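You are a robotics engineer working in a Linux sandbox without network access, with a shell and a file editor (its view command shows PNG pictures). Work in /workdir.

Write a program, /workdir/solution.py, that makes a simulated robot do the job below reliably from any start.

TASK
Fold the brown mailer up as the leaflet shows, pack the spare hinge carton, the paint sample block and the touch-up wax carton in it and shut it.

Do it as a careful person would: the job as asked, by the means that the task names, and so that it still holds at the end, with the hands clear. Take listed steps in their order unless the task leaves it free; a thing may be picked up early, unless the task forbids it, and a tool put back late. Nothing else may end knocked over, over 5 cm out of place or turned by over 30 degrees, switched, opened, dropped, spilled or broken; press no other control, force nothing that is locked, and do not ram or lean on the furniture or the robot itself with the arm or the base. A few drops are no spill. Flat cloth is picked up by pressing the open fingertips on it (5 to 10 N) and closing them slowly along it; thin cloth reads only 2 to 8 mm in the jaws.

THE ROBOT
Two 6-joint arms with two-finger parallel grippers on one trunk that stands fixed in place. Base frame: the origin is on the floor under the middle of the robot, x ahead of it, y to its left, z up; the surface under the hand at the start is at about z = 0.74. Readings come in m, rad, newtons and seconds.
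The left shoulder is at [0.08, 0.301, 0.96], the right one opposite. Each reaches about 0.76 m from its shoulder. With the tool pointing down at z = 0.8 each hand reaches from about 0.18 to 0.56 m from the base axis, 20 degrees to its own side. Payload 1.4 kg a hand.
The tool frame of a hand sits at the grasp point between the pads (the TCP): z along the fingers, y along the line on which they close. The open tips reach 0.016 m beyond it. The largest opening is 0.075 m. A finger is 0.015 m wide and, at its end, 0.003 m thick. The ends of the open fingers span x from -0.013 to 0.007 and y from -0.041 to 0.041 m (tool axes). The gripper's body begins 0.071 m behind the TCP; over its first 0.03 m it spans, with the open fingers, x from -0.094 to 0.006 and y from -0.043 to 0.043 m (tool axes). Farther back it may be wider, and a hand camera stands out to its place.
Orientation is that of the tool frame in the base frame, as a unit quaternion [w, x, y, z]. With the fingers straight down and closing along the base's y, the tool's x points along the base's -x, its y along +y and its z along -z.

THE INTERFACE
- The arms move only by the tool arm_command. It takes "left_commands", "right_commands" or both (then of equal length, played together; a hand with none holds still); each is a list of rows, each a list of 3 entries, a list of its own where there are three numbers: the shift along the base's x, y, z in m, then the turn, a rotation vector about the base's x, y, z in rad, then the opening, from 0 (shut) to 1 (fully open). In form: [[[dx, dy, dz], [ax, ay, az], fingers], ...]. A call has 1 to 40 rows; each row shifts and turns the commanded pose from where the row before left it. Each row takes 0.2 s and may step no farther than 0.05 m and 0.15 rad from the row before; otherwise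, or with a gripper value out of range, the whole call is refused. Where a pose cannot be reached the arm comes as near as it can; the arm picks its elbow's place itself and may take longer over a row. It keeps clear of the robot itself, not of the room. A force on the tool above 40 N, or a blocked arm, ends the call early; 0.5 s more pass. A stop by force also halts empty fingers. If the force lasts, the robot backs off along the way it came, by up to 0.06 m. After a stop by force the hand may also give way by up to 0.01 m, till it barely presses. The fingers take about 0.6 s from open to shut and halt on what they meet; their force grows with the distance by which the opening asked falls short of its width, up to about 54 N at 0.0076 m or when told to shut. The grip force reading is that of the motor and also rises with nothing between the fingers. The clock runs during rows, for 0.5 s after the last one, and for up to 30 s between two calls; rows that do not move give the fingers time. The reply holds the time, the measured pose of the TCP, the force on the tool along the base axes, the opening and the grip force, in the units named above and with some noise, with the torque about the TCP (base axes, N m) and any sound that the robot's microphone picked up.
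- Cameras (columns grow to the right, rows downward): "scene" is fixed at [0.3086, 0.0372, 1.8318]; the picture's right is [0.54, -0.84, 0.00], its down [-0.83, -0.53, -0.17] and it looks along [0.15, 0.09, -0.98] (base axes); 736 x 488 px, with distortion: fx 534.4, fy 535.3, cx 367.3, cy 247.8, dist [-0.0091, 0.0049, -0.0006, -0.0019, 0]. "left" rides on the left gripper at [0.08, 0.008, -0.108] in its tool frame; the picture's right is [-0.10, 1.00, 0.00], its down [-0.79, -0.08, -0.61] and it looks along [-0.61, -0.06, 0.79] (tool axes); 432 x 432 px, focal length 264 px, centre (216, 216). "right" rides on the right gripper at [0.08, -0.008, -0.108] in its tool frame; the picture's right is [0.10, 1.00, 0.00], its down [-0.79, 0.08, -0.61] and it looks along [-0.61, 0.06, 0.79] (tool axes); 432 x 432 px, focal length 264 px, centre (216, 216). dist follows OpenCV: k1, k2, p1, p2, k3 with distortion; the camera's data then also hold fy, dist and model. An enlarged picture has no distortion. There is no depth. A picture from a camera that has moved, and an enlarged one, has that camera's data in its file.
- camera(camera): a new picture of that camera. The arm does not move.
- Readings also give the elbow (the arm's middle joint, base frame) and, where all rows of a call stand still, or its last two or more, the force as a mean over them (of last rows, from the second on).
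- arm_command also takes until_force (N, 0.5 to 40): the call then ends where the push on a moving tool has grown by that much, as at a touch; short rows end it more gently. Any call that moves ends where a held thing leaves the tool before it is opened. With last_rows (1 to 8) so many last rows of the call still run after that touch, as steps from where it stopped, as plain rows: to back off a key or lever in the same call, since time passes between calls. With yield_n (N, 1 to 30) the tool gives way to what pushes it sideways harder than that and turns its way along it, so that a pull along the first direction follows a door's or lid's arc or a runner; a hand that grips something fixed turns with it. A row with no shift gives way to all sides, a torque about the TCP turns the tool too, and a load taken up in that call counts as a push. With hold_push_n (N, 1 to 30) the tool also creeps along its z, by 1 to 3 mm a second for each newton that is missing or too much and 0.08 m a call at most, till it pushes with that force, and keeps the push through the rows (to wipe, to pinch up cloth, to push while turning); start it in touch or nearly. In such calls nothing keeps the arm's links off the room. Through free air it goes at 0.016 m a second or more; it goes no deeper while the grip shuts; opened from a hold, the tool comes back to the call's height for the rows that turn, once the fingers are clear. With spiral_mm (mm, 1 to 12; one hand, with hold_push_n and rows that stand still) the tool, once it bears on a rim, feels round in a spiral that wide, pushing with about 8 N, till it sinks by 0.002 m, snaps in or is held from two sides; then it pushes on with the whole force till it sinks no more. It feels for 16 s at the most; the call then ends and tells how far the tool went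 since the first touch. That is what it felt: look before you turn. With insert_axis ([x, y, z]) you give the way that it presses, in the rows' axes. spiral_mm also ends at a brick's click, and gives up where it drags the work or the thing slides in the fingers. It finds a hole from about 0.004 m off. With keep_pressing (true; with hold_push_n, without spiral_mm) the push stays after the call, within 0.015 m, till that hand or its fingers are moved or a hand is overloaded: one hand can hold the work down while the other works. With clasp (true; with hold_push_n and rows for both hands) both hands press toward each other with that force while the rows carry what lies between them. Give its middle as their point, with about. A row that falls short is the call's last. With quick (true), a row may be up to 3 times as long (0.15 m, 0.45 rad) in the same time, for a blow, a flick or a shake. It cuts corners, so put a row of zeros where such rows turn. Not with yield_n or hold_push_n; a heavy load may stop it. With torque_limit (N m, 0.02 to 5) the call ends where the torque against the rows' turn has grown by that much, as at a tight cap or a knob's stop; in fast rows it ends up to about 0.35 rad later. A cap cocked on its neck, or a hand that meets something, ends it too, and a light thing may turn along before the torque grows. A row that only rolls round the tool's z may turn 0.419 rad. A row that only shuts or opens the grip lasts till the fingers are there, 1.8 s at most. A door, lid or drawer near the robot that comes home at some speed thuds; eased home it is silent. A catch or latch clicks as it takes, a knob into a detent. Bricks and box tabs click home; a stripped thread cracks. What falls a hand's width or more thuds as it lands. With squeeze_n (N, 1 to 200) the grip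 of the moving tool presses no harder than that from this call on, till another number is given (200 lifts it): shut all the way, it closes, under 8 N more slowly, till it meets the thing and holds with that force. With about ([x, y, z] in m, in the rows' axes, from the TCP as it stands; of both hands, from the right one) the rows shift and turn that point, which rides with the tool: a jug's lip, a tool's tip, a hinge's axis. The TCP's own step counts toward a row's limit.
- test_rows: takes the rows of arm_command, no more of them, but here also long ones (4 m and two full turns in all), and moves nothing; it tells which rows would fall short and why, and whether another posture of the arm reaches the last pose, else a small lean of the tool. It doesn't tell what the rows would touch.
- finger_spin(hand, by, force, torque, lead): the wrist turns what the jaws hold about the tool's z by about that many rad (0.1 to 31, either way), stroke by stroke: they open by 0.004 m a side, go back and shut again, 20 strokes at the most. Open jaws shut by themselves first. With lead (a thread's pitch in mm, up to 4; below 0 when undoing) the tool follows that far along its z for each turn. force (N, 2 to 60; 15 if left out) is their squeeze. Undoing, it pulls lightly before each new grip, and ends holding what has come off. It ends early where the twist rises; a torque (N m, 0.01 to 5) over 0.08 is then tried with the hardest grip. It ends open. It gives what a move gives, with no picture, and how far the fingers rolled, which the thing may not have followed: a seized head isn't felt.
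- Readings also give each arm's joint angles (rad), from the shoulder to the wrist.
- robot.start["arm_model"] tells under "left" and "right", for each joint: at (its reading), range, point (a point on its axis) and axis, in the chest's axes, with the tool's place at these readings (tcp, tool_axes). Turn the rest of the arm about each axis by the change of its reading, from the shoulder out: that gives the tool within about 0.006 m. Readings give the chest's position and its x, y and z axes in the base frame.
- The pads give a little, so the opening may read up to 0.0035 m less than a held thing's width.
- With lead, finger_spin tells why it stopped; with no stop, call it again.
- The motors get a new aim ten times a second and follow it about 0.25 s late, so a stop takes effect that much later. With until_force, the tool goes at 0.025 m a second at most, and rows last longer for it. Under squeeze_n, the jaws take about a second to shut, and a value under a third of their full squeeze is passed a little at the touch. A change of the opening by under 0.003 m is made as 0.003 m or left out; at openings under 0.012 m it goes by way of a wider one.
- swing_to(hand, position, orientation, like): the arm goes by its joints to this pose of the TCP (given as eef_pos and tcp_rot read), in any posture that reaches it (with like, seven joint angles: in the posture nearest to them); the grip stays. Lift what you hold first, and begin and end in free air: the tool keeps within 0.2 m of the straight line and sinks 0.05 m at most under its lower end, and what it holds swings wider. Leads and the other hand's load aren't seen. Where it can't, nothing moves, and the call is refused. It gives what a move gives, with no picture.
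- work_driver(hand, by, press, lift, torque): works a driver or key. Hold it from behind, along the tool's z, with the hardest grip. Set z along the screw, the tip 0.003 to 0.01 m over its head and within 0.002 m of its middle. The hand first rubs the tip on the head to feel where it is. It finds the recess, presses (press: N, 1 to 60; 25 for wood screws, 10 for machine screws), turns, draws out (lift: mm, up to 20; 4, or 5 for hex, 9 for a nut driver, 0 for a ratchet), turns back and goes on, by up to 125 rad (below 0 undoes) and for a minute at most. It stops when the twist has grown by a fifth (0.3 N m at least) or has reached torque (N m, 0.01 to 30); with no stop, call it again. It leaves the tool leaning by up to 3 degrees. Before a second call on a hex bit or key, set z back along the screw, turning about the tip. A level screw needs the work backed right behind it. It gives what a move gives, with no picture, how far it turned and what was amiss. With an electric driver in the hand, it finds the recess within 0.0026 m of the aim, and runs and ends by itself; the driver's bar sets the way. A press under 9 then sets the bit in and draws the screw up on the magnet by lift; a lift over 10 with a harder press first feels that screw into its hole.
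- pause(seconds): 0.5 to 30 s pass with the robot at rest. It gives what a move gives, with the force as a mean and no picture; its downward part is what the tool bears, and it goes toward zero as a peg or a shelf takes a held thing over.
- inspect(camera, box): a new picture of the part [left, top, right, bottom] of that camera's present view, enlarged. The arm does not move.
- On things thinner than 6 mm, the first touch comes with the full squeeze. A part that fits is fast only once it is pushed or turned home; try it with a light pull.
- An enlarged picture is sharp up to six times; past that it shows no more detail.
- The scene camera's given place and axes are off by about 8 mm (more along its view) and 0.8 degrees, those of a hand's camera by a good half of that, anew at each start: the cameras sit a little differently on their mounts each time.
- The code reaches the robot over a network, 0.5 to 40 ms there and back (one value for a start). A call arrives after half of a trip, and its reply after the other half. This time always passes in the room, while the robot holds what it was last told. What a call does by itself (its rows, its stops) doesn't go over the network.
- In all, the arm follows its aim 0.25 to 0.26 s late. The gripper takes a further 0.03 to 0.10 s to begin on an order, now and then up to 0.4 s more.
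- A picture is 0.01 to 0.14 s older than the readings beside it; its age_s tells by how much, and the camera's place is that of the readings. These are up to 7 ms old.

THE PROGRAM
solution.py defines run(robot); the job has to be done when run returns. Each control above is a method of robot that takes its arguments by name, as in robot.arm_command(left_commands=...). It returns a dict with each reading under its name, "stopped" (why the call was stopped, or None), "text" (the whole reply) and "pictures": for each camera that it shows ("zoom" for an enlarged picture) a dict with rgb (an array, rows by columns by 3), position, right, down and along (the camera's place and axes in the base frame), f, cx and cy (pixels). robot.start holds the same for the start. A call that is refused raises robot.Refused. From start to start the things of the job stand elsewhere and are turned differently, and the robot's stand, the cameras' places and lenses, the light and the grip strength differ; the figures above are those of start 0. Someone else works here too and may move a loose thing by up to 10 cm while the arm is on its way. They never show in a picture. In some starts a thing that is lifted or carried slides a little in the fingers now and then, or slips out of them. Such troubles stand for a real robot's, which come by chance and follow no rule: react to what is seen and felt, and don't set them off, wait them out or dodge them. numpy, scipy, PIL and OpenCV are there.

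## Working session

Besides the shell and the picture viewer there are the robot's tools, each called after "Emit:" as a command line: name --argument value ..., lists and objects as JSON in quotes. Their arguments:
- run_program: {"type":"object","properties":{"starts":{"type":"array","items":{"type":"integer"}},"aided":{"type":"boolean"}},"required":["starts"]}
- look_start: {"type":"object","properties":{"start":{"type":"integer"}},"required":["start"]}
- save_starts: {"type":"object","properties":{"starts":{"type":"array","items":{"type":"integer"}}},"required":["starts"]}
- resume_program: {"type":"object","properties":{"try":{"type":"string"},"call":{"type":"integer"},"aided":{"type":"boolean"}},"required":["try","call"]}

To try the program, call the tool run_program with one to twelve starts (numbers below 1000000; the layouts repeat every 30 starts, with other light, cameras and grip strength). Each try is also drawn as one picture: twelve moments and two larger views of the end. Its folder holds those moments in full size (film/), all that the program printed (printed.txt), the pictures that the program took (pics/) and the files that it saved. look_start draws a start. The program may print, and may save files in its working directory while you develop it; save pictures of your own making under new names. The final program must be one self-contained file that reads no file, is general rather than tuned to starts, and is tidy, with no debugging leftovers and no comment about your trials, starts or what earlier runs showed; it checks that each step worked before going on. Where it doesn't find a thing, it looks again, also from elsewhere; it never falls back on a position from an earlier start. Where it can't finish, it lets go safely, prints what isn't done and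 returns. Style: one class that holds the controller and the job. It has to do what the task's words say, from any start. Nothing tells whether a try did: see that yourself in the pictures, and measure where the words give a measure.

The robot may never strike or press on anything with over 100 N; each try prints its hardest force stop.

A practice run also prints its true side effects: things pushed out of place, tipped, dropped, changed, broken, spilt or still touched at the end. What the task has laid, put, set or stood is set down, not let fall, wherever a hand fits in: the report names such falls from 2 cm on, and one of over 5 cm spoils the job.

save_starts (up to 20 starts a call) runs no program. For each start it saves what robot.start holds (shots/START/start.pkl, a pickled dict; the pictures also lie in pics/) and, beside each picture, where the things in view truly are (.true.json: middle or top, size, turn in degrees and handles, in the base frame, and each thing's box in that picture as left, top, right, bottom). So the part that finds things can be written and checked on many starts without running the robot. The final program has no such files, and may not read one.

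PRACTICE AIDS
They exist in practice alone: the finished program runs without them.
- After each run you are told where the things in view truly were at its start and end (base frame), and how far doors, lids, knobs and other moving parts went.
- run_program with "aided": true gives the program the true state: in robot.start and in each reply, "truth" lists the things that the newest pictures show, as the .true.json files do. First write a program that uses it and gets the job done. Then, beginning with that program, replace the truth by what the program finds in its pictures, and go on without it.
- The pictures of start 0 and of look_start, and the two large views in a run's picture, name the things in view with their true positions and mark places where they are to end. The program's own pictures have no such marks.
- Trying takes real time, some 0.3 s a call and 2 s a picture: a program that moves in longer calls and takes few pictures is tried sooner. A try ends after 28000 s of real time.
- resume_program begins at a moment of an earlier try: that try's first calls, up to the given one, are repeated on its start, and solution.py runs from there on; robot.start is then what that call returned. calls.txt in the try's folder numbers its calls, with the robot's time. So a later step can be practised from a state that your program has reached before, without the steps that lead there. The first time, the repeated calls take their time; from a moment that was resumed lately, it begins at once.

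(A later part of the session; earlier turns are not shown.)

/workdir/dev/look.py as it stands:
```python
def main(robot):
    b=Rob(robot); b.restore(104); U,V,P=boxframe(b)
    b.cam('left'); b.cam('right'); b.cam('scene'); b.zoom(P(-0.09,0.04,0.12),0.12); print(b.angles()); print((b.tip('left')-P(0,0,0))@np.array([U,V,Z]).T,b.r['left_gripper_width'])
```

```bash
cd /workdir; cat src/calib.py src/look.py src/goods.py
```

```text
    # ---- Calibrating arms and cameras on the flat blank ----

    def true_eye(self, camera, read, bent, eye, axes, errors):
        """Where a camera truly is, and how that changes with the errors.

        These are 6 of its joints and 6 of its mount for each camera, then 3 of the stand and 3 of the blank's place."""
        k = 12 * CAMERAS.index(camera)
        eye, axes = eye + axes @ errors[k + 6:k + 9], axes @ spin(errors[k + 9:k + 12])
        J = np.zeros((6, len(errors)))
        if camera in HANDS:
            p0, R0 = self.forward(camera, read, np.zeros(3))[:2]
            p, R, points, joints = self.forward(camera, bent + errors[k:k + 6], errors[-6:-3])
            eye, axes = p + R @ R0.T @ (eye - p0), R @ R0.T @ axes
            J[:, k:k + 6] = np.r_[np.cross(joints, eye - points).T, joints.T]
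            J[:, -6:-3] = np.array([[*np.cross(a, eye - 0.92 * Z), *a] for a in (X, Y)] + [[*Z, 0, 0, 0]]).T
        J[:3, k + 6:k + 9] = J[3:, k + 9:k + 12] = axes
        return eye, axes, J

    def eye_on_blank(self, given, errors, box):
        """The same, as seen from the blank."""
        eye, axes, J = self.true_eye(*given, errors)
        J[:2, -3:-1] = -np.eye(2)
        J[:, -1] = -np.r_[np.cross(Z, eye - box[:3]), Z]
        return eye, axes, J

    def solve_errors(self, shots):
        """The errors and the blank's place that agree best with all shots. Returns their covariance."""
        spread = np.array(([0.03] * 6 + [0.004] * 3 + [0.008] * 3) * 2 + [0.01] * 9 + [0.015] * 3 + [0.008, 0.025, 0.004, 1, 1, 1])
        for _ in range(5):
            H, g, R = np.diag(spread ** -2.0), -self.errors / spread ** 2, turn(Z, self.box[3])
            for given, seen_eye, seen_axes, weight in shots:
                eye, axes, J = self.eye_on_blank(given, self.errors, self.box)
                miss = np.r_[self.box[:3] + R @ seen_eye - eye, rotvec(R @ seen_axes @ axes.T)]
                weight = weight / (1 + miss @ weight @ miss / 25)
                H, g = H + J.T @ weight @ J, g + J.T @ weight @ miss
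            step = np.linalg.solve(H, g)
            self.errors[:-3] += step[:-3]
            self.box[[0, 1, 3]] += step[-3:] * [1, 1, math.degrees(1)]
        return np.linalg.inv(H)

    def shoot_blank(self, view, covariance, seek):
        """Where a picture was taken from, in the blank's frame, and how sure that is; None if it shows too little."""
        J = self.eye_on_blank(view.given, self.errors, self.box)[2]
        spread = np.linalg.cholesky(1.5 * J @ covariance @ J.T + np.diag([0.003] * 3 + [0.01] * 3) ** 2)
        fit = self.fit([view], self.box, np.zeros((len(self.box), 6)), [spread])
        if seek:
            sought = self.seek_blank(view, self.place(0, 0, CARD), 0.07, self.box[3] + np.arange(-12, 13, 1.5), spread)
            fit = max(fit, sought, key=lambda f: f.score)
        if fit.score < 45:
            return None
        inverse, R = np.linalg.inv(spread), turn(Z, fit.box[3])
        weight = inverse.T @ (fit.stiffness - np.eye(6)) @ inverse
        weight = np.linalg.solve(np.eye(6) + weight @ np.diag([0.0005] * 3 + [0.002] * 3) ** 2, weight)
        return view.given, R.T @ (fit.views[0].eye - fit.box[:3]), R.T @ fit.views[0].axes, weight

    def viewpoints(self, h, count):
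        """Varied postures from which the hand's camera sees the blank, the highest first."""
        rng, found = np.random.default_rng(0), []
        for _ in range(1500):
            R = lean(heading(rng.uniform(0, 360)), rng.uniform(0, 60), heading(rng.uniform(0, 360)))
            sight = R @ unit([-0.33, 0, 1])
            p = self.place(*rng.uniform(-0.07, 0.07, 2) + [0, 0.04], 0) - rng.uniform(0.22, 0.36) * sight - R @ EYE
            if sight[2] < -0.55 and self.free_air(p, R, 0.06) and (p - 0.25 * R[:, 2]) @ outward(h) > -0.05 and len(found) < 6 * count:
                q = self.posture(h, p, R, 0.15)
                found += [] if q is None else [(p[2] - sight[2] / 5, q)]
        rest = [q for _, q in sorted(found, key=lambda f: f[0])]
        chosen = rest[-1:]
        while rest and len(chosen) < count:
            chosen.append(max(rest, key=lambda q: min(np.linalg.norm(q - c) for c in chosen)))
        for i in range(1, len(chosen)):
            chosen[i:] = sorted(chosen[i:], key=lambda q: np.abs(q - chosen[i - 1]).max())
        return chosen

    def find_blank(self):
        """Looks for the flat blank anywhere on the table; returns the scene camera's shot of it."""
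        for x, y, span in ((0.45, 0, 0.28), (0.45, 0.15, 0.17), (0.45, -0.15, 0.17)):
            centre = np.array([x, y, TABLE + CARD])
            view = self.view('scene', centre, span + 0.15)
            spread = np.diag([0.004, 0.004, 0.015, 0.002, 0.002, 0.015])
            spread[:, 3:5] += 0.015 * np.array([np.r_[np.cross(a, view.eye - centre), a] for a in (X, Y)]).T
            fit = self.seek_blank(view, centre, span, np.arange(0, 360, 2.0), spread)
            if fit.score > 25:
                self.box = fit.box
                shot = self.shoot_blank(self.view('scene', self.place(0, 0.07, 0), 0.28), np.eye(len(self.errors)) * 1e-4, True)
                if shot:
                    return shot
        raise RuntimeError('the flat mailer is not found')

    def calibrate(self):
        """Finds the errors of both arms and all cameras. The blank has to lie still for it, which is checked."""
        shots = [self.find_blank()]
        covariance = self.solve_errors(shots)
        for h in HANDS:
            taken = 0
            for q in self.viewpoints(h, 16):
                path = self.joint_path(h, q, 0)
                if taken and not all(self.free_air(w.p, w.R, 0.04) for w in path):
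                    self.swing(h, [0.4, 0.25 * outward(h)[1], TABLE + 0.19], lean(X, 0, -X))
                    path = self.joint_path(h, q, 0)
                try:
                    self.move({h: path}, 0.04, 0.14, wait=3)
                except RuntimeError:
                    self.anchor(h)
                    continue
                shot = self.shoot_blank(self.view(h), covariance, taken < 2)
                if shot:
                    taken += 1
                    shots.append(shot)
                    covariance = self.solve_errors(shots)
            self.rest(h)
            if taken < 8:
                raise RuntimeError(f'the {h} camera saw too little of the mailer')
        shot = self.shoot_blank(self.view('scene', self.place(0, 0.07, 0), 0.28), covariance, False)
        if shot is None or np.linalg.norm(shot[1] - shots[0][1]) > 0.02:
            raise RuntimeError('the mailer has moved')
        self.stand = self.errors[-6:-3].copy()
        for k, h in enumerate(HANDS):
            self.arms[h].offset = self.errors[12 * k:12 * k + 6].copy()
            self.anchor(h)
        self.calibrated = True
    # ---- Keeping track of the mailer ----

    def place(self, u, v, z):
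        """A point of the mailer frame in the base frame."""
        return np.r_[self.box[:2], TABLE + z] + u * heading(self.box[3]) + v * heading(self.box[3] + 90)

    def frame(self, h):
        """The mailer's u and v, the sign of u on the side of hand h when the lid is farthest away, and place."""
        return heading(self.box[3]), heading(self.box[3] + 90), -1 if h == 'left' else 1, self.place

    def fold(self, name):
        return self.box[5 + NAMES.index(name)]

    def expect(self, name, angle, doubt):
        """Notes where a panel should now stand, for the next look to begin from."""
        self.box[5 + NAMES.index(name)], self.doubt[5 + NAMES.index(name)] = angle, doubt

    def look(self, *closer):
        """Updates the mailer's state from new pictures, and seeks it afresh if it is not where it was left."""
        flat = self.fold('front') < 30
        scene = self.view('scene', self.place(0, 0.07 if flat else 0.03, 0.03), 0.3 if flat else 0.22)
        views = [scene, *(closer or [self.view(h) for h in HANDS if self.watches(h)])]
        if self.doubt[3] > 5:
            yaws = self.box[3] + np.arange(-74, 75, 2.0)
            self.box[:4] = self.seek_blank(scene, self.place(0, 0, CARD), 0.12, yaws, np.diag([0.005] * 6)).box[:4]
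            self.doubt[3] = 3
        fit = self.follow(views, self.box)
        if fit.score < 40:
            scene = self.view('scene', self.place(0, 0.03, 0.03), 0.36)
            starts = [np.r_[self.box[:4] + [x, y, 0, yaw], self.box[4:]]
                      for x, y, yaw in itertools.product(np.arange(-3, 4) * 0.035, np.arange(-3, 4) * 0.035, (0, -14, 14))]
            doubt = np.maximum(self.doubt, np.r_[0.012, 0.012, 0, 5, np.zeros(len(NAMES) + 1)])
            best = max((self.match([scene], box, doubt) for box in starts), key=lambda f: f.score)
            fit = max(fit, self.follow([scene, *views[1:]], best.box), key=lambda f: f.score)
        if fit.score < 20:
            raise RuntimeError('the mailer is not seen')
        self.box, self.doubt = fit.box, 0 * self.doubt
        return views

    def point(self, name, u, v, box=None):
        """Where the point (u, v) of the flat blank is now; it lies on that panel."""
        R, t = self.panel_frames(self.box if box is None else box)
        return R[NAMES.index(name)] @ [u, v, 0] + t[NAMES.index(name)]

    def match(self, views, box, doubt):
        """The fit of the mailer's state to the scene camera's view and the hands' views."""
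        unsure = np.flatnonzero(doubt)
        eyes = [[0.0004] * 3 + [0.0003] * 3] + [[0.0015] * 3 + [0.006] * 3] * (len(views) - 1)
        spread = np.diag(np.r_[doubt[unsure], np.ravel(eyes)])
        box_spread = np.zeros((len(box), len(spread)))
        box_spread[unsure] = spread[:len(unsure)]
        return self.fit(views, box, box_spread, np.split(spread[len(unsure):], len(views)))

    def support(self, views, box, k):
        """How well the pictures show the edges of panel k and of what it carries."""
        total = 0
        for view in views:
            lines = self.lines(view, box, self.carries[self.owner, k] > 0)
            if len(lines.piece):
                total += np.log(gaussian_filter1d(self.evidence(view, lines, 10), 1.5, axis=1)[:, 10]).sum()
        return total

    def watches(self, h):
        """Whether a hand is off the mailer, with its camera on it."""
        goal = self.arms[h].goal
        ray = self.place(0, 0.03, 0.03) - goal.p - goal.R @ EYE
        return not goal.force.any() and 0.15 < np.linalg.norm(ray) < 0.55 and unit(ray) @ goal.R @ SIGHT > cos(45)

    def follow(self, views, expected):
        """The fit nearest to the expected state; panels in much doubt are tried at all angles."""
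        least = np.r_[0.002, 0.002, 0, 0.7, 0, 0, np.where(np.abs(expected[6:]) > 3, 1.5, 0.3) * self.loose[1:]]
        doubt = np.maximum(self.doubt, least)
        fit = self.match(views, expected, doubt)
        if fit.score == 0:
            return fit
        box, angles = fit.box.copy(), np.arange(-45, 176, 2.0)
        for k in np.flatnonzero(self.doubt[6:] >= 5) + 1:
            gains = [self.support(fit.views, np.r_[box[:5 + k], a, box[6 + k:]], k) for a in angles]
            box[5 + k] = angles[np.argmax(gains - np.minimum(((angles - expected[5 + k]) / doubt[5 + k]) ** 2 / 2, 8))]
        return self.match(views, box, np.r_[least[:6], np.minimum(doubt[6:], 3)])

    def peek(self, h):
        """Looks at the ends of the long walls from the side of hand h."""
        U, V, s, P = self.frame(h)
        R = stance(s * U, 43, -3)
        self.move({h: to(P(s * 0.27, -0.07, 0.26) - R @ EYE, R, 0)}, 0.04, 0.14, wait=2)
        for name in ('front', 'back', 'lid'):
            self.doubt[5 + NAMES.index(name)] = max(self.doubt[5 + NAMES.index(name)], 3)
        self.look(self.view(h, P(s * 0.085, 0.005, 0.05), 0.11))
        self.stand_by(h)
    # ---- Handling the things to pack ----

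    def seek_goods(self, name):
        """Looks all over the table for a thing: with the scene camera, then with the hands' cameras."""
        self.rest(*HANDS)
        whole = self.view('scene')
        for y in (0.35, -0.35, 0):
            found = self.spot_goods(whole, name, np.array([0.45, y]), 0.36)
            found = found and self.spot_goods(self.view('scene', found[0], 0.12), name, found[0], 0.03)
            if found:
                return found
        for h in HANDS[::-1] if name == WAX else HANDS:
            for x, y in ((0.27, 0.5), (0.38, 0.5), (0.48, 0.45), (0.5, 0.3), (0.38, 0.25), (0.28, 0.22)):
                p = x * X + y * outward(h) + (TABLE + 0.18) * Z
                self.swing(h, p, lean(X, 0, -X), 0)
                found = self.spot_goods(self.view(h), name, p, 0.22)
                if found:
                    return found
            self.rest(h)
        raise RuntimeError(f'the {name} is not found')

    def grasps(self, h, place, yaw, leans=(18,)):
        """The poses in which hand h can take a thing across its width, a little off its middle."""
        shoulder = self.arms[h].points[0]
        for angle in leans:
            for x in sorted((heading(yaw), -heading(yaw)), key=lambda x: x @ (place - shoulder)):
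                p, R = place + 0.015 * x + 0.006 * Z, lean(x, angle, x)
                if self.free_air(p, R, 0) and all(self.posture(h, p + z * Z, R, 0.03) is not None for z in (0, 0.09)):
                    yield p, R

    def pull(self, h, name):
        """Drags a thing that lies too near or too far to be grasped, with the fingertips on its top."""
        (place, yaw), rng = self.goods[name], self.rng
        self.goods[name] = None
        step = 0.07 * unit(0.42 * (X + outward(h)) + TABLE * Z - place)
        for angle in np.linspace(0, 50, 1500):
            R = lean(heading(rng.uniform(0, 360)), angle, heading(rng.uniform(0, 360)))
            p = place + rng.uniform(-0.025, 0.025) * heading(yaw) + GOODS[name][2] * Z
            if p[0] > 0.225 and self.free_air(p, R, 0.01) and all(
                    self.posture(h, p + d, R, 0.05) is not None for d in (0.06 * Z, 0, step, step + 0.06 * Z)):
                break
        else:
            raise RuntimeError(f'the {name} is out of reach')
        self.swing(h, p + 0.06 * Z, R, 0)
        self.press(h, p, R, -3 * Z)
        self.move({h: [to(force=1.5 * unit(step) - 3 * Z, rows=2), to(p + step, force=1.5 * unit(step) - 3 * Z)]}, 0.01, wait=2)
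        self.shift(h, 0.06 * Z)

    def pick(self, name, leans):
        """Grasps a thing where it is seen to lie. Returns the hand."""
        for _ in range(6):
            place, yaw = self.goods[name] = self.goods.get(name) or self.seek_goods(name)
            h = 'left' if place[1] > 0 else 'right'
            p, R = next(self.grasps(h, place, yaw, leans), (None, None))
            if p is None:
                return None
            self.swing(h, p + 0.09 * Z, R, OPEN)
            load = self.track(h, [to(rows=2)])
            seen = self.goods[name] = self.spot_goods(self.view(h), name, place, 0.12)
            if not seen or np.linalg.norm(seen[0] - place) > 0.012 or abs(wrap(seen[1] - yaw, 180)) > 8:
                continue
            Q = turn(Z, wrap(seen[1] - yaw, 180))
            p, R = seen[0] + Q @ (p - place), Q @ R
            load = self.track(h, [to(p + 0.035 * Z, R)], load, speed=0.02)
            self.move({h: [to(p, force=load), to(width=0, force=load, rows=6)]}, 0.012, wait=3, squeeze_n=8)
            if self.holds(h, name):
                return h
            self.goods[name] = None
            self.move({h: [to(width=OPEN, rows=4), to(p + 0.09 * Z)]})
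        raise RuntimeError(f'the {name} could not be grasped')

    def holds(self, h, name):
        return abs(self.width(h) - GOODS[name][1] + 0.001) < 0.005

    def parking(self, h, name):
        """Free places at the table's side, the best first, each with a yaw at which a thing can be grasped there."""
        taken = [found[0] for n, found in self.goods.items() if found and n != name]
        spots = []
        for x, skew in itertools.product(np.arange(max(0.28, self.table.near + 0.05), 0.62, 0.02), (0, 25, -25, 50, -50)):
            place = x * X + 0.45 * outward(h) + TABLE * Z
            ray = place - self.arms[h].points[0]
            if all(np.linalg.norm(place - p) > 0.1 for p in taken):
                cost = abs(x - np.clip(self.goods[name][0][0], 0.34, 0.52)) + abs(skew) / 300
                spots.append((cost, place, math.degrees(math.atan2(ray[1], ray[0])) + skew))
        return (s[1:] for s in sorted(spots, key=lambda s: s[0])
                if all(any(self.grasps(h, s[1] + slack * X, s[2])) for slack in (-0.02, 0.015)))

    def parked(self, name):
        """Whether a thing lies out of the mailer's way, where it can be grasped for packing."""
        place, yaw = self.goods[name] = self.goods.get(name) or self.seek_goods(name)
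        return abs(place[1]) > 0.425 and any(self.grasps('left' if place[1] > 0 else 'right', place, yaw))

    def park(self, name):
        """Sets a thing aside."""
        h = self.pick(name, (18, 8, 28, 0, 36, -10))
        place, yaw = self.goods[name]
        if h:
            for spot, spot_yaw in self.parking(h, name):
                angle = wrap(spot_yaw - yaw, 180)
                path = self.route(h, name, spot, (angle, angle - 180 * np.sign(angle)))
                if path:
                    self.bring(h, name, path)
                    self.set_down(h, name, np.r_[path[-1].p[:2], TABLE + 0.006])
                    self.shift(h, 0.08 * Z)
                    self.goods[name] = self.spot_goods(self.view(h), name, spot, 0.05)
                    return
            self.move({h: [to(width=OPEN, rows=4), to(self.arms[h].goal.p + 0.09 * Z)]})
        self.pull('left' if place[1] > 0 else 'right', name)

    def set_down(self, h, name, p, height=0.012):
        """Lowers the held thing from that height till the fingertips are at p, and lets go."""
        load = self.track(h, [to(p + z * Z) for z in sorted({height, 0.012}, reverse=True)], speed=0.02)
        self.move({h: [to(p, force=load - Z), to(width=GOODS[name][1] + 0.009, force=load - Z, rows=4)]}, 0.008, wait=1)
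        self.carried = None

    def pack(self, name):
        """Lays a thing into the mailer, lengthwise from front to back."""
        h = self.pick(name, (18,))
        if h is None:
            return self.park(name)
        (_, V, s, P), x = self.frame(h), self.arms[h].goal.R[:, 0]
        angle = wrap(self.box[3] - 90 - math.degrees(math.atan2(x[1], x[0])))
        path = self.route(h, name, P(s * 0.18, -0.02, 0), (angle, angle - 360 * np.sign(angle)))
        if path is None:
            raise RuntimeError(f'there is no way to the mailer for the {name}')
        p = P(SLOTS[name], -0.012, CARD + 0.006)
        self.bring(h, name, path)
        self.bring(h, name, [to(P(s * 0.17, -0.035, 0.092)), to(p + 0.083 * Z - 0.015 * V)], 0.03)
        self.set_down(h, name, p, 0.07)
        self.doubt[[0, 1, 3]] = 0.004, 0.004, 2
        self.shift(h, 0.03 * Z, 0.07 * Z - 0.02 * V, speed=0.02)
        self.stand_by(h)

    def spread(self, h):
        """Opens the fingers between the two things in the mailer, to make room for the third."""
        _, V, _, P = self.frame(h)
        p = P(0, -0.003, CARD + 0.006)
        self.move({h: to(p + 0.09 * Z - 0.02 * V, lean(-V, 23, -V), 0)}, 0.04)
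        load = self.track(h, [to(p + 0.03 * Z)], speed=0.02)
        self.move({h: [to(p, force=load), *(to(width=w, force=load) for w in np.linspace(0.008, 0.05, 8)),
                       to(width=0.038, force=load, rows=2), to(p + 0.1 * Z - 0.01 * V)]}, 0.015)
        self.stand_by(h)

    def route(self, h, name, spot, angles):
        """Poses that carry the held thing low over the table to spot, turned by one of the angles, or None."""
        grip, place = self.arms[h].goal, self.goods[name][0]
        others = [found[0] for n, found in self.goods.items() if found and n != name]
        for angle, bow in itertools.product(angles, (0, 0.08)):
            ks = np.linspace(0, 1, 9)
            line = [place + k * (spot - place) + bow * min(1, 5 * k, 2 - 2 * k) * X for k in ks]
            height = 0.028 if any(np.linalg.norm(p - q) < 0.1 for p in line for q in others) else 0.016
            path = [to(p + turn(Z, k * angle) @ (grip.p - place) + height * Z, turn(Z, k * angle) @ grip.R) for k, p in zip(ks, line)]
            if self.reachable(h, path + [to(path[-1].p + 0.07 * Z, path[-1].R)]):
                return path
        return None

    def bring(self, h, name, path, speed=0.02):
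        self.goods[name], self.carried = None, name
        self.move({h: path}, speed)
        if not self.holds(h, name):
            raise RuntimeError(f'the {name} slipped out')

    def packed(self, name):
        """Whether a thing is seen inside the mailer."""
        length, width, height = GOODS[name]
        for camera in ('scene', *HANDS):
            if camera in HANDS:
                U, V, s, P = self.frame(camera)
                R = stance(s * U, 25, 5)
                self.move({camera: to(P(s * 0.11, -0.1, 0.3) - R @ EYE, R)}, 0.04, 0.14, wait=2)
            view = self.view(camera, self.place(0, 0, height), 0.13)
            if camera in HANDS:
                self.stand_by(camera)
            inside = self.plan(view, self.coloured(view, name), self.place(0, 0, CARD + height), 181, 0.001, self.box[3])[35:146]
            if cv2.morphologyEx((inside > 0.5).astype(np.uint8), cv2.MORPH_OPEN, np.ones((5, 5))).sum() > 0.2e6 * length * width:
                return True
        return False
```

```bash
cd /workdir; cat src/walls.py src/sides.py
```

```text
    # ---- Raising the front and back walls; the lid lies to the left ----

    def slide_blank(self, x, y, yaw):
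        """Slides the flat blank toward this pose under the tips of both hands, as far as they reach in one go."""
        outline = np.array([self.place(u / 1000, v / 1000, 0) for panel in PANELS.values() for u, v in panel[3]])
        centre, whole, plans = self.place(0, 0, 0), wrap(yaw - self.box[3]), []
        for limit, pair in itertools.product((70, 50, 30, 15), itertools.combinations(HOLDS, 2)):
            angle, poses = np.clip(whole, -limit, limit), []
            for k in np.linspace(0, 1, 8):
                Q = turn(Z, k * angle)
                shift = centre + k * min(1, limit / 30) * ([x, y, TABLE] - centre) - Q @ centre
                shift[0] = min(shift[0], self.table.far - 0.012 - (outline @ Q[0]).max()) if k else 0
                poses.append((Q, shift))
            lines = np.array([[Q @ self.place(u, v, CARD) + shift for Q, shift in poses] for u, v in pair])
            lines = lines[np.argsort(-lines[:, 4, 1])]
            apart = (lines[0, :, 1] - lines[1, :, 1]).min()
            if lines[..., 0].min() > max(0.25, self.table.near + 0.01) and apart > 0.16:
                plans.append((-apart - abs(angle) / 150 - limit / 1e4, angle, poses[-1], lines))
        for _, angle, (Q, shift), lines in sorted(plans, key=lambda plan: plan[0]):
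            axes = [stance(outward(h), 20, np.clip(150 * (line[:, 0].mean() - 0.36), 0, 30)) for h, line in zip(HANDS, lines)]
            if all(self.free_air(p, R, 0) and self.posture(h, p + z * Z, R, 0.05) is not None
                   for h, line, R in zip(HANDS, lines, axes) for p in line[::7] for z in (0, 0.07)):
                break
        else:
            raise RuntimeError('the flat mailer is out of reach')
        paths = {}
        for h, line, R in zip(HANDS, lines, axes):
            self.swing(h, line[0] + 0.07 * Z, R, 0)
            paths[h] = [to(line[0], force=-2 * Z), to(force=-4 * Z, rows=2)]
            paths[h] += [to(b, force=3 * unit(b - a) - 4 * Z) for a, b in zip(line, line[1:])]
            paths[h] += [to(force=paths[h][-1].force, rows=3), to(rows=3), to(line[-1] + 0.07 * Z)]
        self.move(paths, 0.015)
        self.box[[0, 1, 3]] = *(Q @ centre + shift)[:2], wrap(self.box[3] + angle)
        self.doubt[[0, 1, 3]] = 0.005, 0.005, 30
        self.rest(*HANDS)

    def pry_lid(self):
        """Presses on the flap's edge, edge-on, and lifts it by friction, so that the lid stays off the table."""
        h, (_, V, _, P) = 'left', self.frame('left')
        self.hold_blank()
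        x, length = near_side(V), 0.1767
        R = turn(np.cross(x, V), -12) @ turn(np.cross(x, Z), -15) @ lean(V, 12, x)
        hinge = P(-0.02, 0.1263, 0) - R @ [0.004, OPEN / 2 * np.sign(R[:, 1] @ V), 0]
        self.swing(h, hinge + (length + 0.018) * V + 0.05 * Z, R, OPEN)
        self.move({h: [to(hinge + (length + 0.016) * V), to(force=-4 * Z, rows=3)]}, 0.012, wait=3)
        hinge[2] = self.tip(h)[2]
        edge = hinge + length * V
        self.move({h: [to(edge, force=-3.5 * Z - 3 * V, rows=4), to(force=-3.5 * Z - 9 * V, rows=4),
                       to(force=-3.5 * Z - 9 * V, rows=2), to(edge + 0.002 * Z, force=-9 * V, rows=2)]})
        if (edge - self.tip(h)) @ V > 0.02:
            raise RuntimeError('the finger slid over the edge of the flap')
        path = []
        for angle in np.linspace(0, 40, 10)[1:]:
            r, t = polar(V, angle)
            path.append(to(hinge + 0.004 * Z + length * r, force=1.7 * min(1, angle / 18) * t - 9 * r))
        self.move({h: path}, 0.003, wait=1)
        self.move({h: [to(rows=4), to(path[-1].p + 0.02 * V), to(path[-1].p + 0.076 * V + 0.01 * Z)]}, 0.02)
        self.swing(h, P(0, 0.36, 0.12), slant(V, 55), 0)
        self.expect('lid', 6, 6)

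    def slip_under(self, h, edge, d, depth):
        """Slides the fingertips along the table under a raised edge that faces d."""
        self.move({h: to(edge + 0.02 * d + 0.04 * Z, slant(d, 55), 0)}, 0.04, 0.14)
        self.move({h: [to(edge + 0.02 * d + CARD * Z), to(force=-2 * Z, rows=2),
                       to(edge - depth * d + CARD * Z, force=-2 * Z - 1.5 * d)]}, 0.01, wait=1)

    def sweep(self, h, hinge, d, path, torque, push=0, speed=0.012):
        """Turns a panel with the fingertips behind it, along a path of (angle, radius, the hand's lean)."""
        points = []
        for a, b in zip(path, path[1:]):
            for angle, radius, tilt in np.linspace(a, b, int(abs(b[0] - a[0]) // 12) + 3)[1:]:
                r, t = polar(d, angle)
                force = torque / radius * min(1, angle / 18)
                rub = push + 0.8 * force * (b[1] < a[1] - 0.01)
                points.append(to(hinge + radius * r - 0.004 * t, slant(d, tilt), 0, force * t - rub * r))
        self.move({h: points}, speed, wait=2)

    def bend_back(self):
        """Gets under the lid and gives the back wall a first bend. The right hand holds the base."""
        h, (_, V, _, P) = 'left', self.frame('left')
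        if self.arms['right'].goal.force[2] > -1:
            self.hold_blank()
            self.swing(h, P(0, 0.36, 0.12), slant(V, 55), 0)
        self.slip_under(h, P(0, 0.303, 0), V, 0.013)
        self.sweep(h, P(0, 0.0615, CARD / 2), V, [(2, 0.228, 55), (22, 0.225, 76), (22, 0.13, 78)], 0.15)
        self.sweep(h, P(0, 0.0615, CARD / 2), V, [(22, 0.13, 78), (46, 0.13, 72)], 0.33)
        self.move({h: [to(P(0, 0.22, 0.055), slant(V, 76)), to(P(0, 0.33, 0.05)), to(P(0, 0.33, 0.15), slant(V, 15))]}, 0.03)
        self.shift('right', 0.05 * Z, -0.16 * V, speed=0.03)
        self.expect('back', 10, 6)
        self.expect('lid', 14, 6)

    def fold_walls(self):
        """Overfolds the front and back walls so that they spring back to upright."""
        (_, V, _, P), u = self.frame('left'), -0.035
        front, back = P(u, -0.0615, CARD / 2), P(u, 0.0615, CARD / 2)
        self.move({'left': to(P(0, 0.13, 0.14), slant(V, 15), 0)}, 0.03)
        self.press('left', P(0, 0.1, CARD), slant(V, 15), -5 * Z, 0.05)
        self.slip_under('right', P(u, -0.126, 0), -V, 0.013)
        self.shift('left', 0.04 * Z)
        self.press('left', P(u, 0.005, CARD), slant(V, 28), -22 * Z)
        self.sweep('right', front, -V, [(5, 0.052, 55), (45, 0.052, 55)], 0.33, 2, 0.008)
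        self.expect('front', 48, 10)
        self.look()
        if self.fold('front') < 25:
            raise RuntimeError('the finger missed the front wall')
        self.sweep('right', front, -V, [(45, 0.052, 55), (90, 0.05, 55), (120, 0.05, 60)], 0.33, 0, 0.008)
        self.sweep('right', front, -V, [(120, 0.05, 60), (143, 0.05, 65)], 0.45, 0, 0.008)
        self.move({'right': to(force=3 * V - 12 * Z, rows=3)})
        self.shift('left', 0.04 * Z)
        self.move({'left': [to(P(0, 0.13, 0.14)), to(P(0, 0.33, 0.15)), to(P(0, 0.33, 0.05), slant(V, 76))]}, 0.03)
        self.sweep('left', back, V, [(10, 0.26, 76), (22, 0.13, 78)], 0.1)
        self.sweep('left', back, V, [(22, 0.13, 78), (38, 0.12, 78), (65, 0.11, 72), (75, 0.048, 68)], 0.3)
        self.sweep('left', back, V, [(75, 0.048, 68), (115, 0.05, 55)], 0.33)
        self.sweep('left', back, V, [(115, 0.05, 55), (143, 0.052, 45)], 0.4, 0, 0.008)
        self.press_walls(19, 24)

    def wall_paths(self):
        """For both hands, the way from beside the upright long walls to where these are overfolded."""
        (_, V, _, P), paths = self.frame('left'), {}
        for h, d, last in (('left', V, 45), ('right', -V, 55)):
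            hinge = P(-0.035, 0, CARD / 2) + 0.0615 * d
            paths[h] = [to(hinge + 0.05 * Z + 0.06 * d, slant(d, 60), 0, rows=4)]
            for angle, tilt in np.linspace((76, 60), (138, last), 7):
                r, t = polar(d, angle)
                paths[h].append(to(hinge + 0.05 * r - 0.004 * t, slant(d, tilt), 0, 6 * max(0, (angle - 85) / 55) * t, 3))
        return paths

    def press_walls(self, front, back):
        """Presses on the overfolded long walls with these forces, and lets them rise together."""
        V = self.frame('left')[1]
        self.move({'left': to(force=-back * Z - 6 * V, rows=6), 'right': to(R=slant(-V, 55), force=-front * Z + 6 * V)}, wait=5)
        self.pause(10)
        self.move({h: path[::-1] for h, path in self.wall_paths().items()}, wait=2)
        for name in NAMES:
            if name in ('front', 'back'):
                self.expect(name, 91, 6)
            elif 'ear' in name:
                self.expect(name, -25, 15)
        self.expect('lid', 0, 4)
        self.doubt[[0, 1, 3]] = 0.008, 0.008, 3

    def refold_walls(self):
        """Overfolds the long walls once more, and harder on one that has sprung back too far."""
        paths = self.wall_paths()
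        for h, path in paths.items():
            self.swing(h, path[0].p + 0.05 * outward(h) + 0.05 * Z, path[0].R, 0)
        self.move(paths)
        self.press_walls(*(force + np.clip(90 - self.fold(name), 0, 6) for name, force in (('front', 19), ('back', 24))))

    def carry(self, x, y, yaw):
        """Takes the mailer by its front wall and slides it toward this pose, turning it by 55 degrees at most."""
        h, (U, V, _, P) = 'right', self.frame('right')
        angle, start = np.clip(wrap(yaw - self.box[3]), -55, 55), P(0, 0, 0)
        p, R = P(0.045, -0.064, 0.042), lean(-V, 3, U if self.box[3] < -35 else -U)
        self.swing(h, p + 0.07 * Z, R, OPEN / 2)
        self.move({h: [to(p), to(width=0, rows=6)]}, 0.015, squeeze_n=15)
        self.move({h: [to(start + k * ([x, y, TABLE] - start) + turn(Z, k * angle) @ (p - start), turn(Z, k * angle) @ R)
                       for k in np.linspace(0, 1, 7)[1:]]}, 0.015, 0.08, wait=2)
        self.move({h: [to(width=OPEN / 2, rows=4), to(self.arms[h].goal.p + 0.07 * Z)]}, 0.02)
        self.box[[0, 1, 3]] = x, y, self.box[3] + angle
        self.doubt[[0, 1, 3]] = 0.008, 0.008, 4
        self.expect('back', self.fold('back'), 4)
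        self.rest(h)

    def hold_blank(self):
        """Holds the flat base down with the right hand."""
        _, V, _, P = self.frame('right')
        self.swing('right', P(0, -0.02, 0.08), slant(-V, 35), 0)
        self.press('right', P(0, -0.02, CARD), slant(-V, 35), 2 * V - 18 * Z)
    # ---- Folding the ears and the side walls; the lid lies farthest away ----

    def hold_base(self, h):
        """Holds the mailer down with the fingertips inside it."""
        U, V, s, P = self.frame(h)
        p = P(s * 0.042, -0.012, CARD)
        self.swing(h, p - 0.036 * V + 0.1 * Z + 0.012 * s * U, stance(s * U, 14, 20), 0)
        load = self.track(h, [to(p + 0.025 * Z - 0.009 * V + 0.004 * s * U), to(p + 0.006 * Z - 0.002 * V, rows=3)], level=True, speed=0.02)
        self.move({h: [to(p, force=load - 3 * Z, rows=2), to(force=load - 17 * Z, rows=3)]})

    def leave_base(self, h):
        U, V, s, _ = self.frame(h)
        self.shift(h, 0.025 * Z - 0.009 * V + 0.004 * s * U, 0.075 * Z - 0.027 * V + 0.02 * s * U, speed=0.02)
        self.stand_by(h)

    def stand_by(self, h):
        self.move({h: to(*self.post(h))}, 0.04, 0.14)

    def fold_ear(self, h, wall):
        """Overfolds the ear of the front or back wall on the side of hand h. The other hand holds the base."""
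        U, V, s, P = self.frame(h)
        name, back = f'{wall} ear{SIDE[h]}', wall == 'back'
        d, inward = s * U, -V if back else V

        def behind(angle, force, gap=0.0):
            r, t = cos(angle) * d + sin(angle) * inward, cos(angle) * inward - sin(angle) * d
            if back:
                R = stance(d, np.interp(angle, [0, 75, 110, 170], [45, 40, 38, 10]), np.interp(angle, [0, 45, 90, 120], [0, 15, 38, 52]),
                           s * np.interp(angle, [0, 60, 110, 140], [20, 38, 38, 20]))
            else:
                R = stance(d, np.interp(angle, [0, 75, 110, 150], [35, 40, 40, 36]), np.interp(angle, [0, 45, 110, 160], [28, 25, 2, -10]),
                           s * np.interp(angle, [0, 45, 90, 150], [72, 65, 42, 58]))
            hinge = P(s * 0.1, 0, 0.022) - np.interp(angle, [90, 170], [0.0635, 0.066]) * inward
            radius = np.interp(angle, [100, 150], [0.036, 0.042])
            return to(hinge + radius * r - (CARD / 2 + gap) * t - corner(R, t), R, 0, force * t)

        first = min(self.fold(name), 70)
        start, last = behind(first, 0, 0.02), 175 if not back else 154 if first > 60 else 146
        self.move({h: [to(start.p + 0.06 * d + 0.08 * Z, start.R, 0), to(start.p + 0.05 * d + 0.01 * Z), start]}, 0.03, 0.14)
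        angles = np.linspace(first, last, round((last - first) / 13.5) + 1)
        self.track(h, [behind(a, 2 * min(1, (a - first) / 25)) for a in angles], limit=4, gain=0.5)
        if back:
            self.pause(10)
        self.move({h: [behind(145, 1.8), behind(130, 1.2), behind(110, 0.6), behind(90, 0), behind(80, 0, 0.008)]}, 0.008, wait=1)
        p = self.arms[h].goal.p
        self.move({h: [to(p + 0.04 * d + 0.01 * Z), to(p + 0.06 * d + 0.08 * Z - 0.03 * V)]}, 0.03)
        self.stand_by(h)
        self.expect(name, 88, 7)
        self.expect(wall, 78, 6)

    def grip_front(self, h):
        """Pinches the front wall from above."""
        U, V, s, P = self.frame(h)
        r = polar(-V, self.fold('front'))[0]
        p = P(s * 0.04, -0.0615, 0) + 0.042 * r
        self.swing(h, p + 0.07 * Z, lean(-V, np.clip(90 - self.fold('front'), 2, 8), s * U), 0.04)
        self.move({h: [to(p), to(width=0, rows=6)]}, 0.015, squeeze_n=15)

    def set_front(self, h, angle):
        """Sets the mailer down by its pinched front wall and leaves that wall at this angle."""
        U, V, s, P = self.frame(h)
        p = P(s * 0.04, -0.0615, 0) + 0.042 * polar(-V, angle)[0]
        self.move({h: [to(p + 0.004 * Z, lean(-V, 90 - angle, s * U)), to(p, force=-4 * Z, rows=4)]}, 0.015, wait=1)
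        self.move({h: [to(width=0.035, rows=4), to(p + 0.07 * Z)]}, 0.015)
        self.expect('front', angle, 3)
        self.doubt[[0, 1, 3]] = 0.005, 0.005, 2

    def set_back(self, h, angle):
        """Takes the lid by its wing and leaves the back wall at this angle. The other hand holds the base."""
        start = self.on_wing(h, 0, 0.045, 0.06)
        self.move({h: [start, self.on_wing(h, 0, 0.045), to(width=0, rows=6)]}, 0.02, squeeze_n=10)
        self.expect('back', angle, 4)
        self.move({h: [self.on_wing(h, 0, 0), to(rows=2), to(width=0.03, rows=4), self.on_wing(h, 0, 0.03, 0.06)]}, 0.008)
        self.stand_by(h)

    def behind_side(self, h, angle, force, width=0.0, push=0.0, gap=0.0):
        """The inner finger behind the side flap: up to 90 degrees it raises the whole flap, then its outer half."""
        U, _, s, P = self.frame(h)
        d, over = s * U, max(angle - 90, 0)
        hinge, radius = (P(s * 0.1015, -0.012, 0.067), 0.044) if over else (P(s * 0.1032, -0.012, CARD / 2), 0.112)
        (r, t), R = polar(d, angle), stance(d, 55 - min(angle, 60) / 6 - over / 5, min(angle, 60) / 6 + over / 7)
        p = hinge + radius * r - (0.004 + gap) * t
        return to(p + width / 2 * R[:, 1] * np.sign(R[:, 1] @ d), R, width, force * t - push * r)

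    def raise_side(self, h):
        """Tips the mailer by its front wall, gets under the flat side flap and bends it up."""
        U, _, s, P = self.frame(h)
        o = other(h)
        self.grip_front(o)
        self.move({o: [to(P(-s * 0.04, -0.0615, 0.042)), to(P(-s * 0.04, -0.058, 0.075))]}, 0.01, wait=2)
        self.slip_under(h, P(s * 0.2377, -0.02, 0), s * U, 0.02)
        self.set_front(o, UPRIGHT)
        self.hold_base(o)
        self.move({h: [self.behind_side(h, a, 2 * min(1, a / 18)) for a in range(6, 91, 12)]}, 0.012, wait=2)
        self.move({h: [self.behind_side(h, 70, 1), self.behind_side(h, 50, 0), self.behind_side(h, 35, 0, gap=0.012)]}, 0.012)
        self.shift(h, 0.07 * s * U + 0.02 * Z, 0.08 * Z)
        self.stand_by(h)
        self.expect('outer' + SIDE[h], 42, 12)
        self.expect('back', self.fold('back'), 6)

    def roll_side(self, h):
        """Raises the outer wall with the inner finger and rolls the top and the inner wall over the ears."""
        U, _, s, P = self.frame(h)
        d, first = s * U, self.fold('outer' + SIDE[h])

        def astride(u, z, width, tilt, force):
            R = stance(d, tilt, 20)
            return to(P(s * u, -0.012, z) - width / 2 * R[:, 1] * np.sign(R[:, 1] @ d), R, width, force)

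        if self.fold('top' + SIDE[h]) + self.fold('inner' + SIDE[h]) < 45:
            start = self.behind_side(h, first, 0, 0.03, gap=0.02)
            self.move({h: [to(start.p + 0.08 * d + 0.06 * Z, start.R, 0.03), to(start.p + 0.05 * d), start]}, 0.03)
            self.move({h: [self.behind_side(h, a, min(2, (a - first) / 10), 0.05, max(a - 60, 0) / 30)
                           for a in np.linspace(first, 90, 6)]}, 0.012, wait=1)
            self.move({h: [self.behind_side(h, 90 + a, 2 + a / 30, min(0.07, 0.05 + 0.0004 * a))
                           for a in range(10, 71, 10)]}, 0.008, wait=2)
        else:
            self.move({h: [astride(0.21, 0.07, 0.07, 50, 0 * d), astride(0.17, 0.035, 0.07, 50, 0 * d)]})
            self.move({h: astride(0.13, 0.042, 0.07, 44, -3 * d)}, 0.006)
        self.move({h: [astride(0.12, 0.045, 0.066, 26, -3 * d - 3 * Z), astride(0.112, 0.045, 0.054, 15, -3 * d - 4 * Z),
                       astride(0.105, 0.045, 0.042, 5, -2 * d - 5 * Z)]}, 0.005, 0.06, wait=2)
        self.move({h: astride(0.105, 0.035, 0.037, 0, -2 * d - 6 * Z)}, 0.003, wait=2)

    def lock_side(self, h):
        """Pinches the double wall flat and slides the grip down it, so that the tabs drop into their slots."""
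        U, _, s, P = self.frame(h)
        d = s * U

        def astride(z, width, tilt, force=0, rows=3):
            R = stance(d, tilt, 20)
            p = P(s * (0.105 - (0.066 - z) * sin(tilt) / cos(tilt)), -0.012, z)
            return to(p - width / 2 * R[:, 1] * np.sign(R[:, 1] @ d), R, width, -force * Z, rows)

        self.move({h: [astride(0.025, 0.038, -8, 3, 5), astride(0.018, 0.036, -14, 2, 5)]}, wait=1, squeeze_n=200)
        self.move({h: [astride(0.018, 0.028, -12), astride(0.018, 0.02, -8), astride(0.018, 0.014, -4),
                       to(astride(0.018, 0.01, 0).p, stance(d, 0, 20), 0, rows=4)]}, wait=3)
        for force in (8, 14, 22):
            self.move({h: to(force=-force * Z, rows=4)}, wait=2, squeeze_n=5)
        self.move({h: [to(width=0.03, force=-8 * Z, rows=3), to(rows=3), to(P(s * 0.1, -0.03, 0.1))]}, 0.02, squeeze_n=200)
        self.stand_by(h)
        for name, angle, doubt in (('outer', 90, 6), ('top', 85, 4), ('inner', 95, 8), ('front ear', 90, 2), ('back ear', 90, 2)):
            self.expect(name + SIDE[h], angle, doubt)
        for name in ('front', 'back'):
            self.expect(name, 88, 3)
        self.doubt[[0, 1, 3]] = 0.006, 0.006, 3

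    def seat_side(self, h):
        """Presses the double wall's top home with the flank of the fingers."""
        U, _, s, P = self.frame(h)
        R = stance(s * U, 55, 22)
        p = P(s * 0.097, -0.012, 0.076) + 0.018 * R[:, 2]
        self.move({h: to(p + 0.022 * Z, R, 0)})
        self.track(h, [to(p + 0.012 * Z), to(p + 0.006 * Z)], level=True)
        self.move({h: [to(p, force=-8 * Z, rows=4), to(force=-20 * Z, rows=4)]}, wait=2, behind=0.018)
        self.move({h: [to(rows=4), to(p + 0.032 * Z)]}, 0.015, behind=0.018)
        self.stand_by(h)
        self.doubt[[0, 1, 3]] = 0.003, 0.003, 1

    def post(self, h):
        """The pose beside the mailer from which a hand's camera sees it well."""
        U, _, s, P = self.frame(h)
        return P(s * 0.23, -0.08, 0.16), stance(s * U, 38, 12)
```

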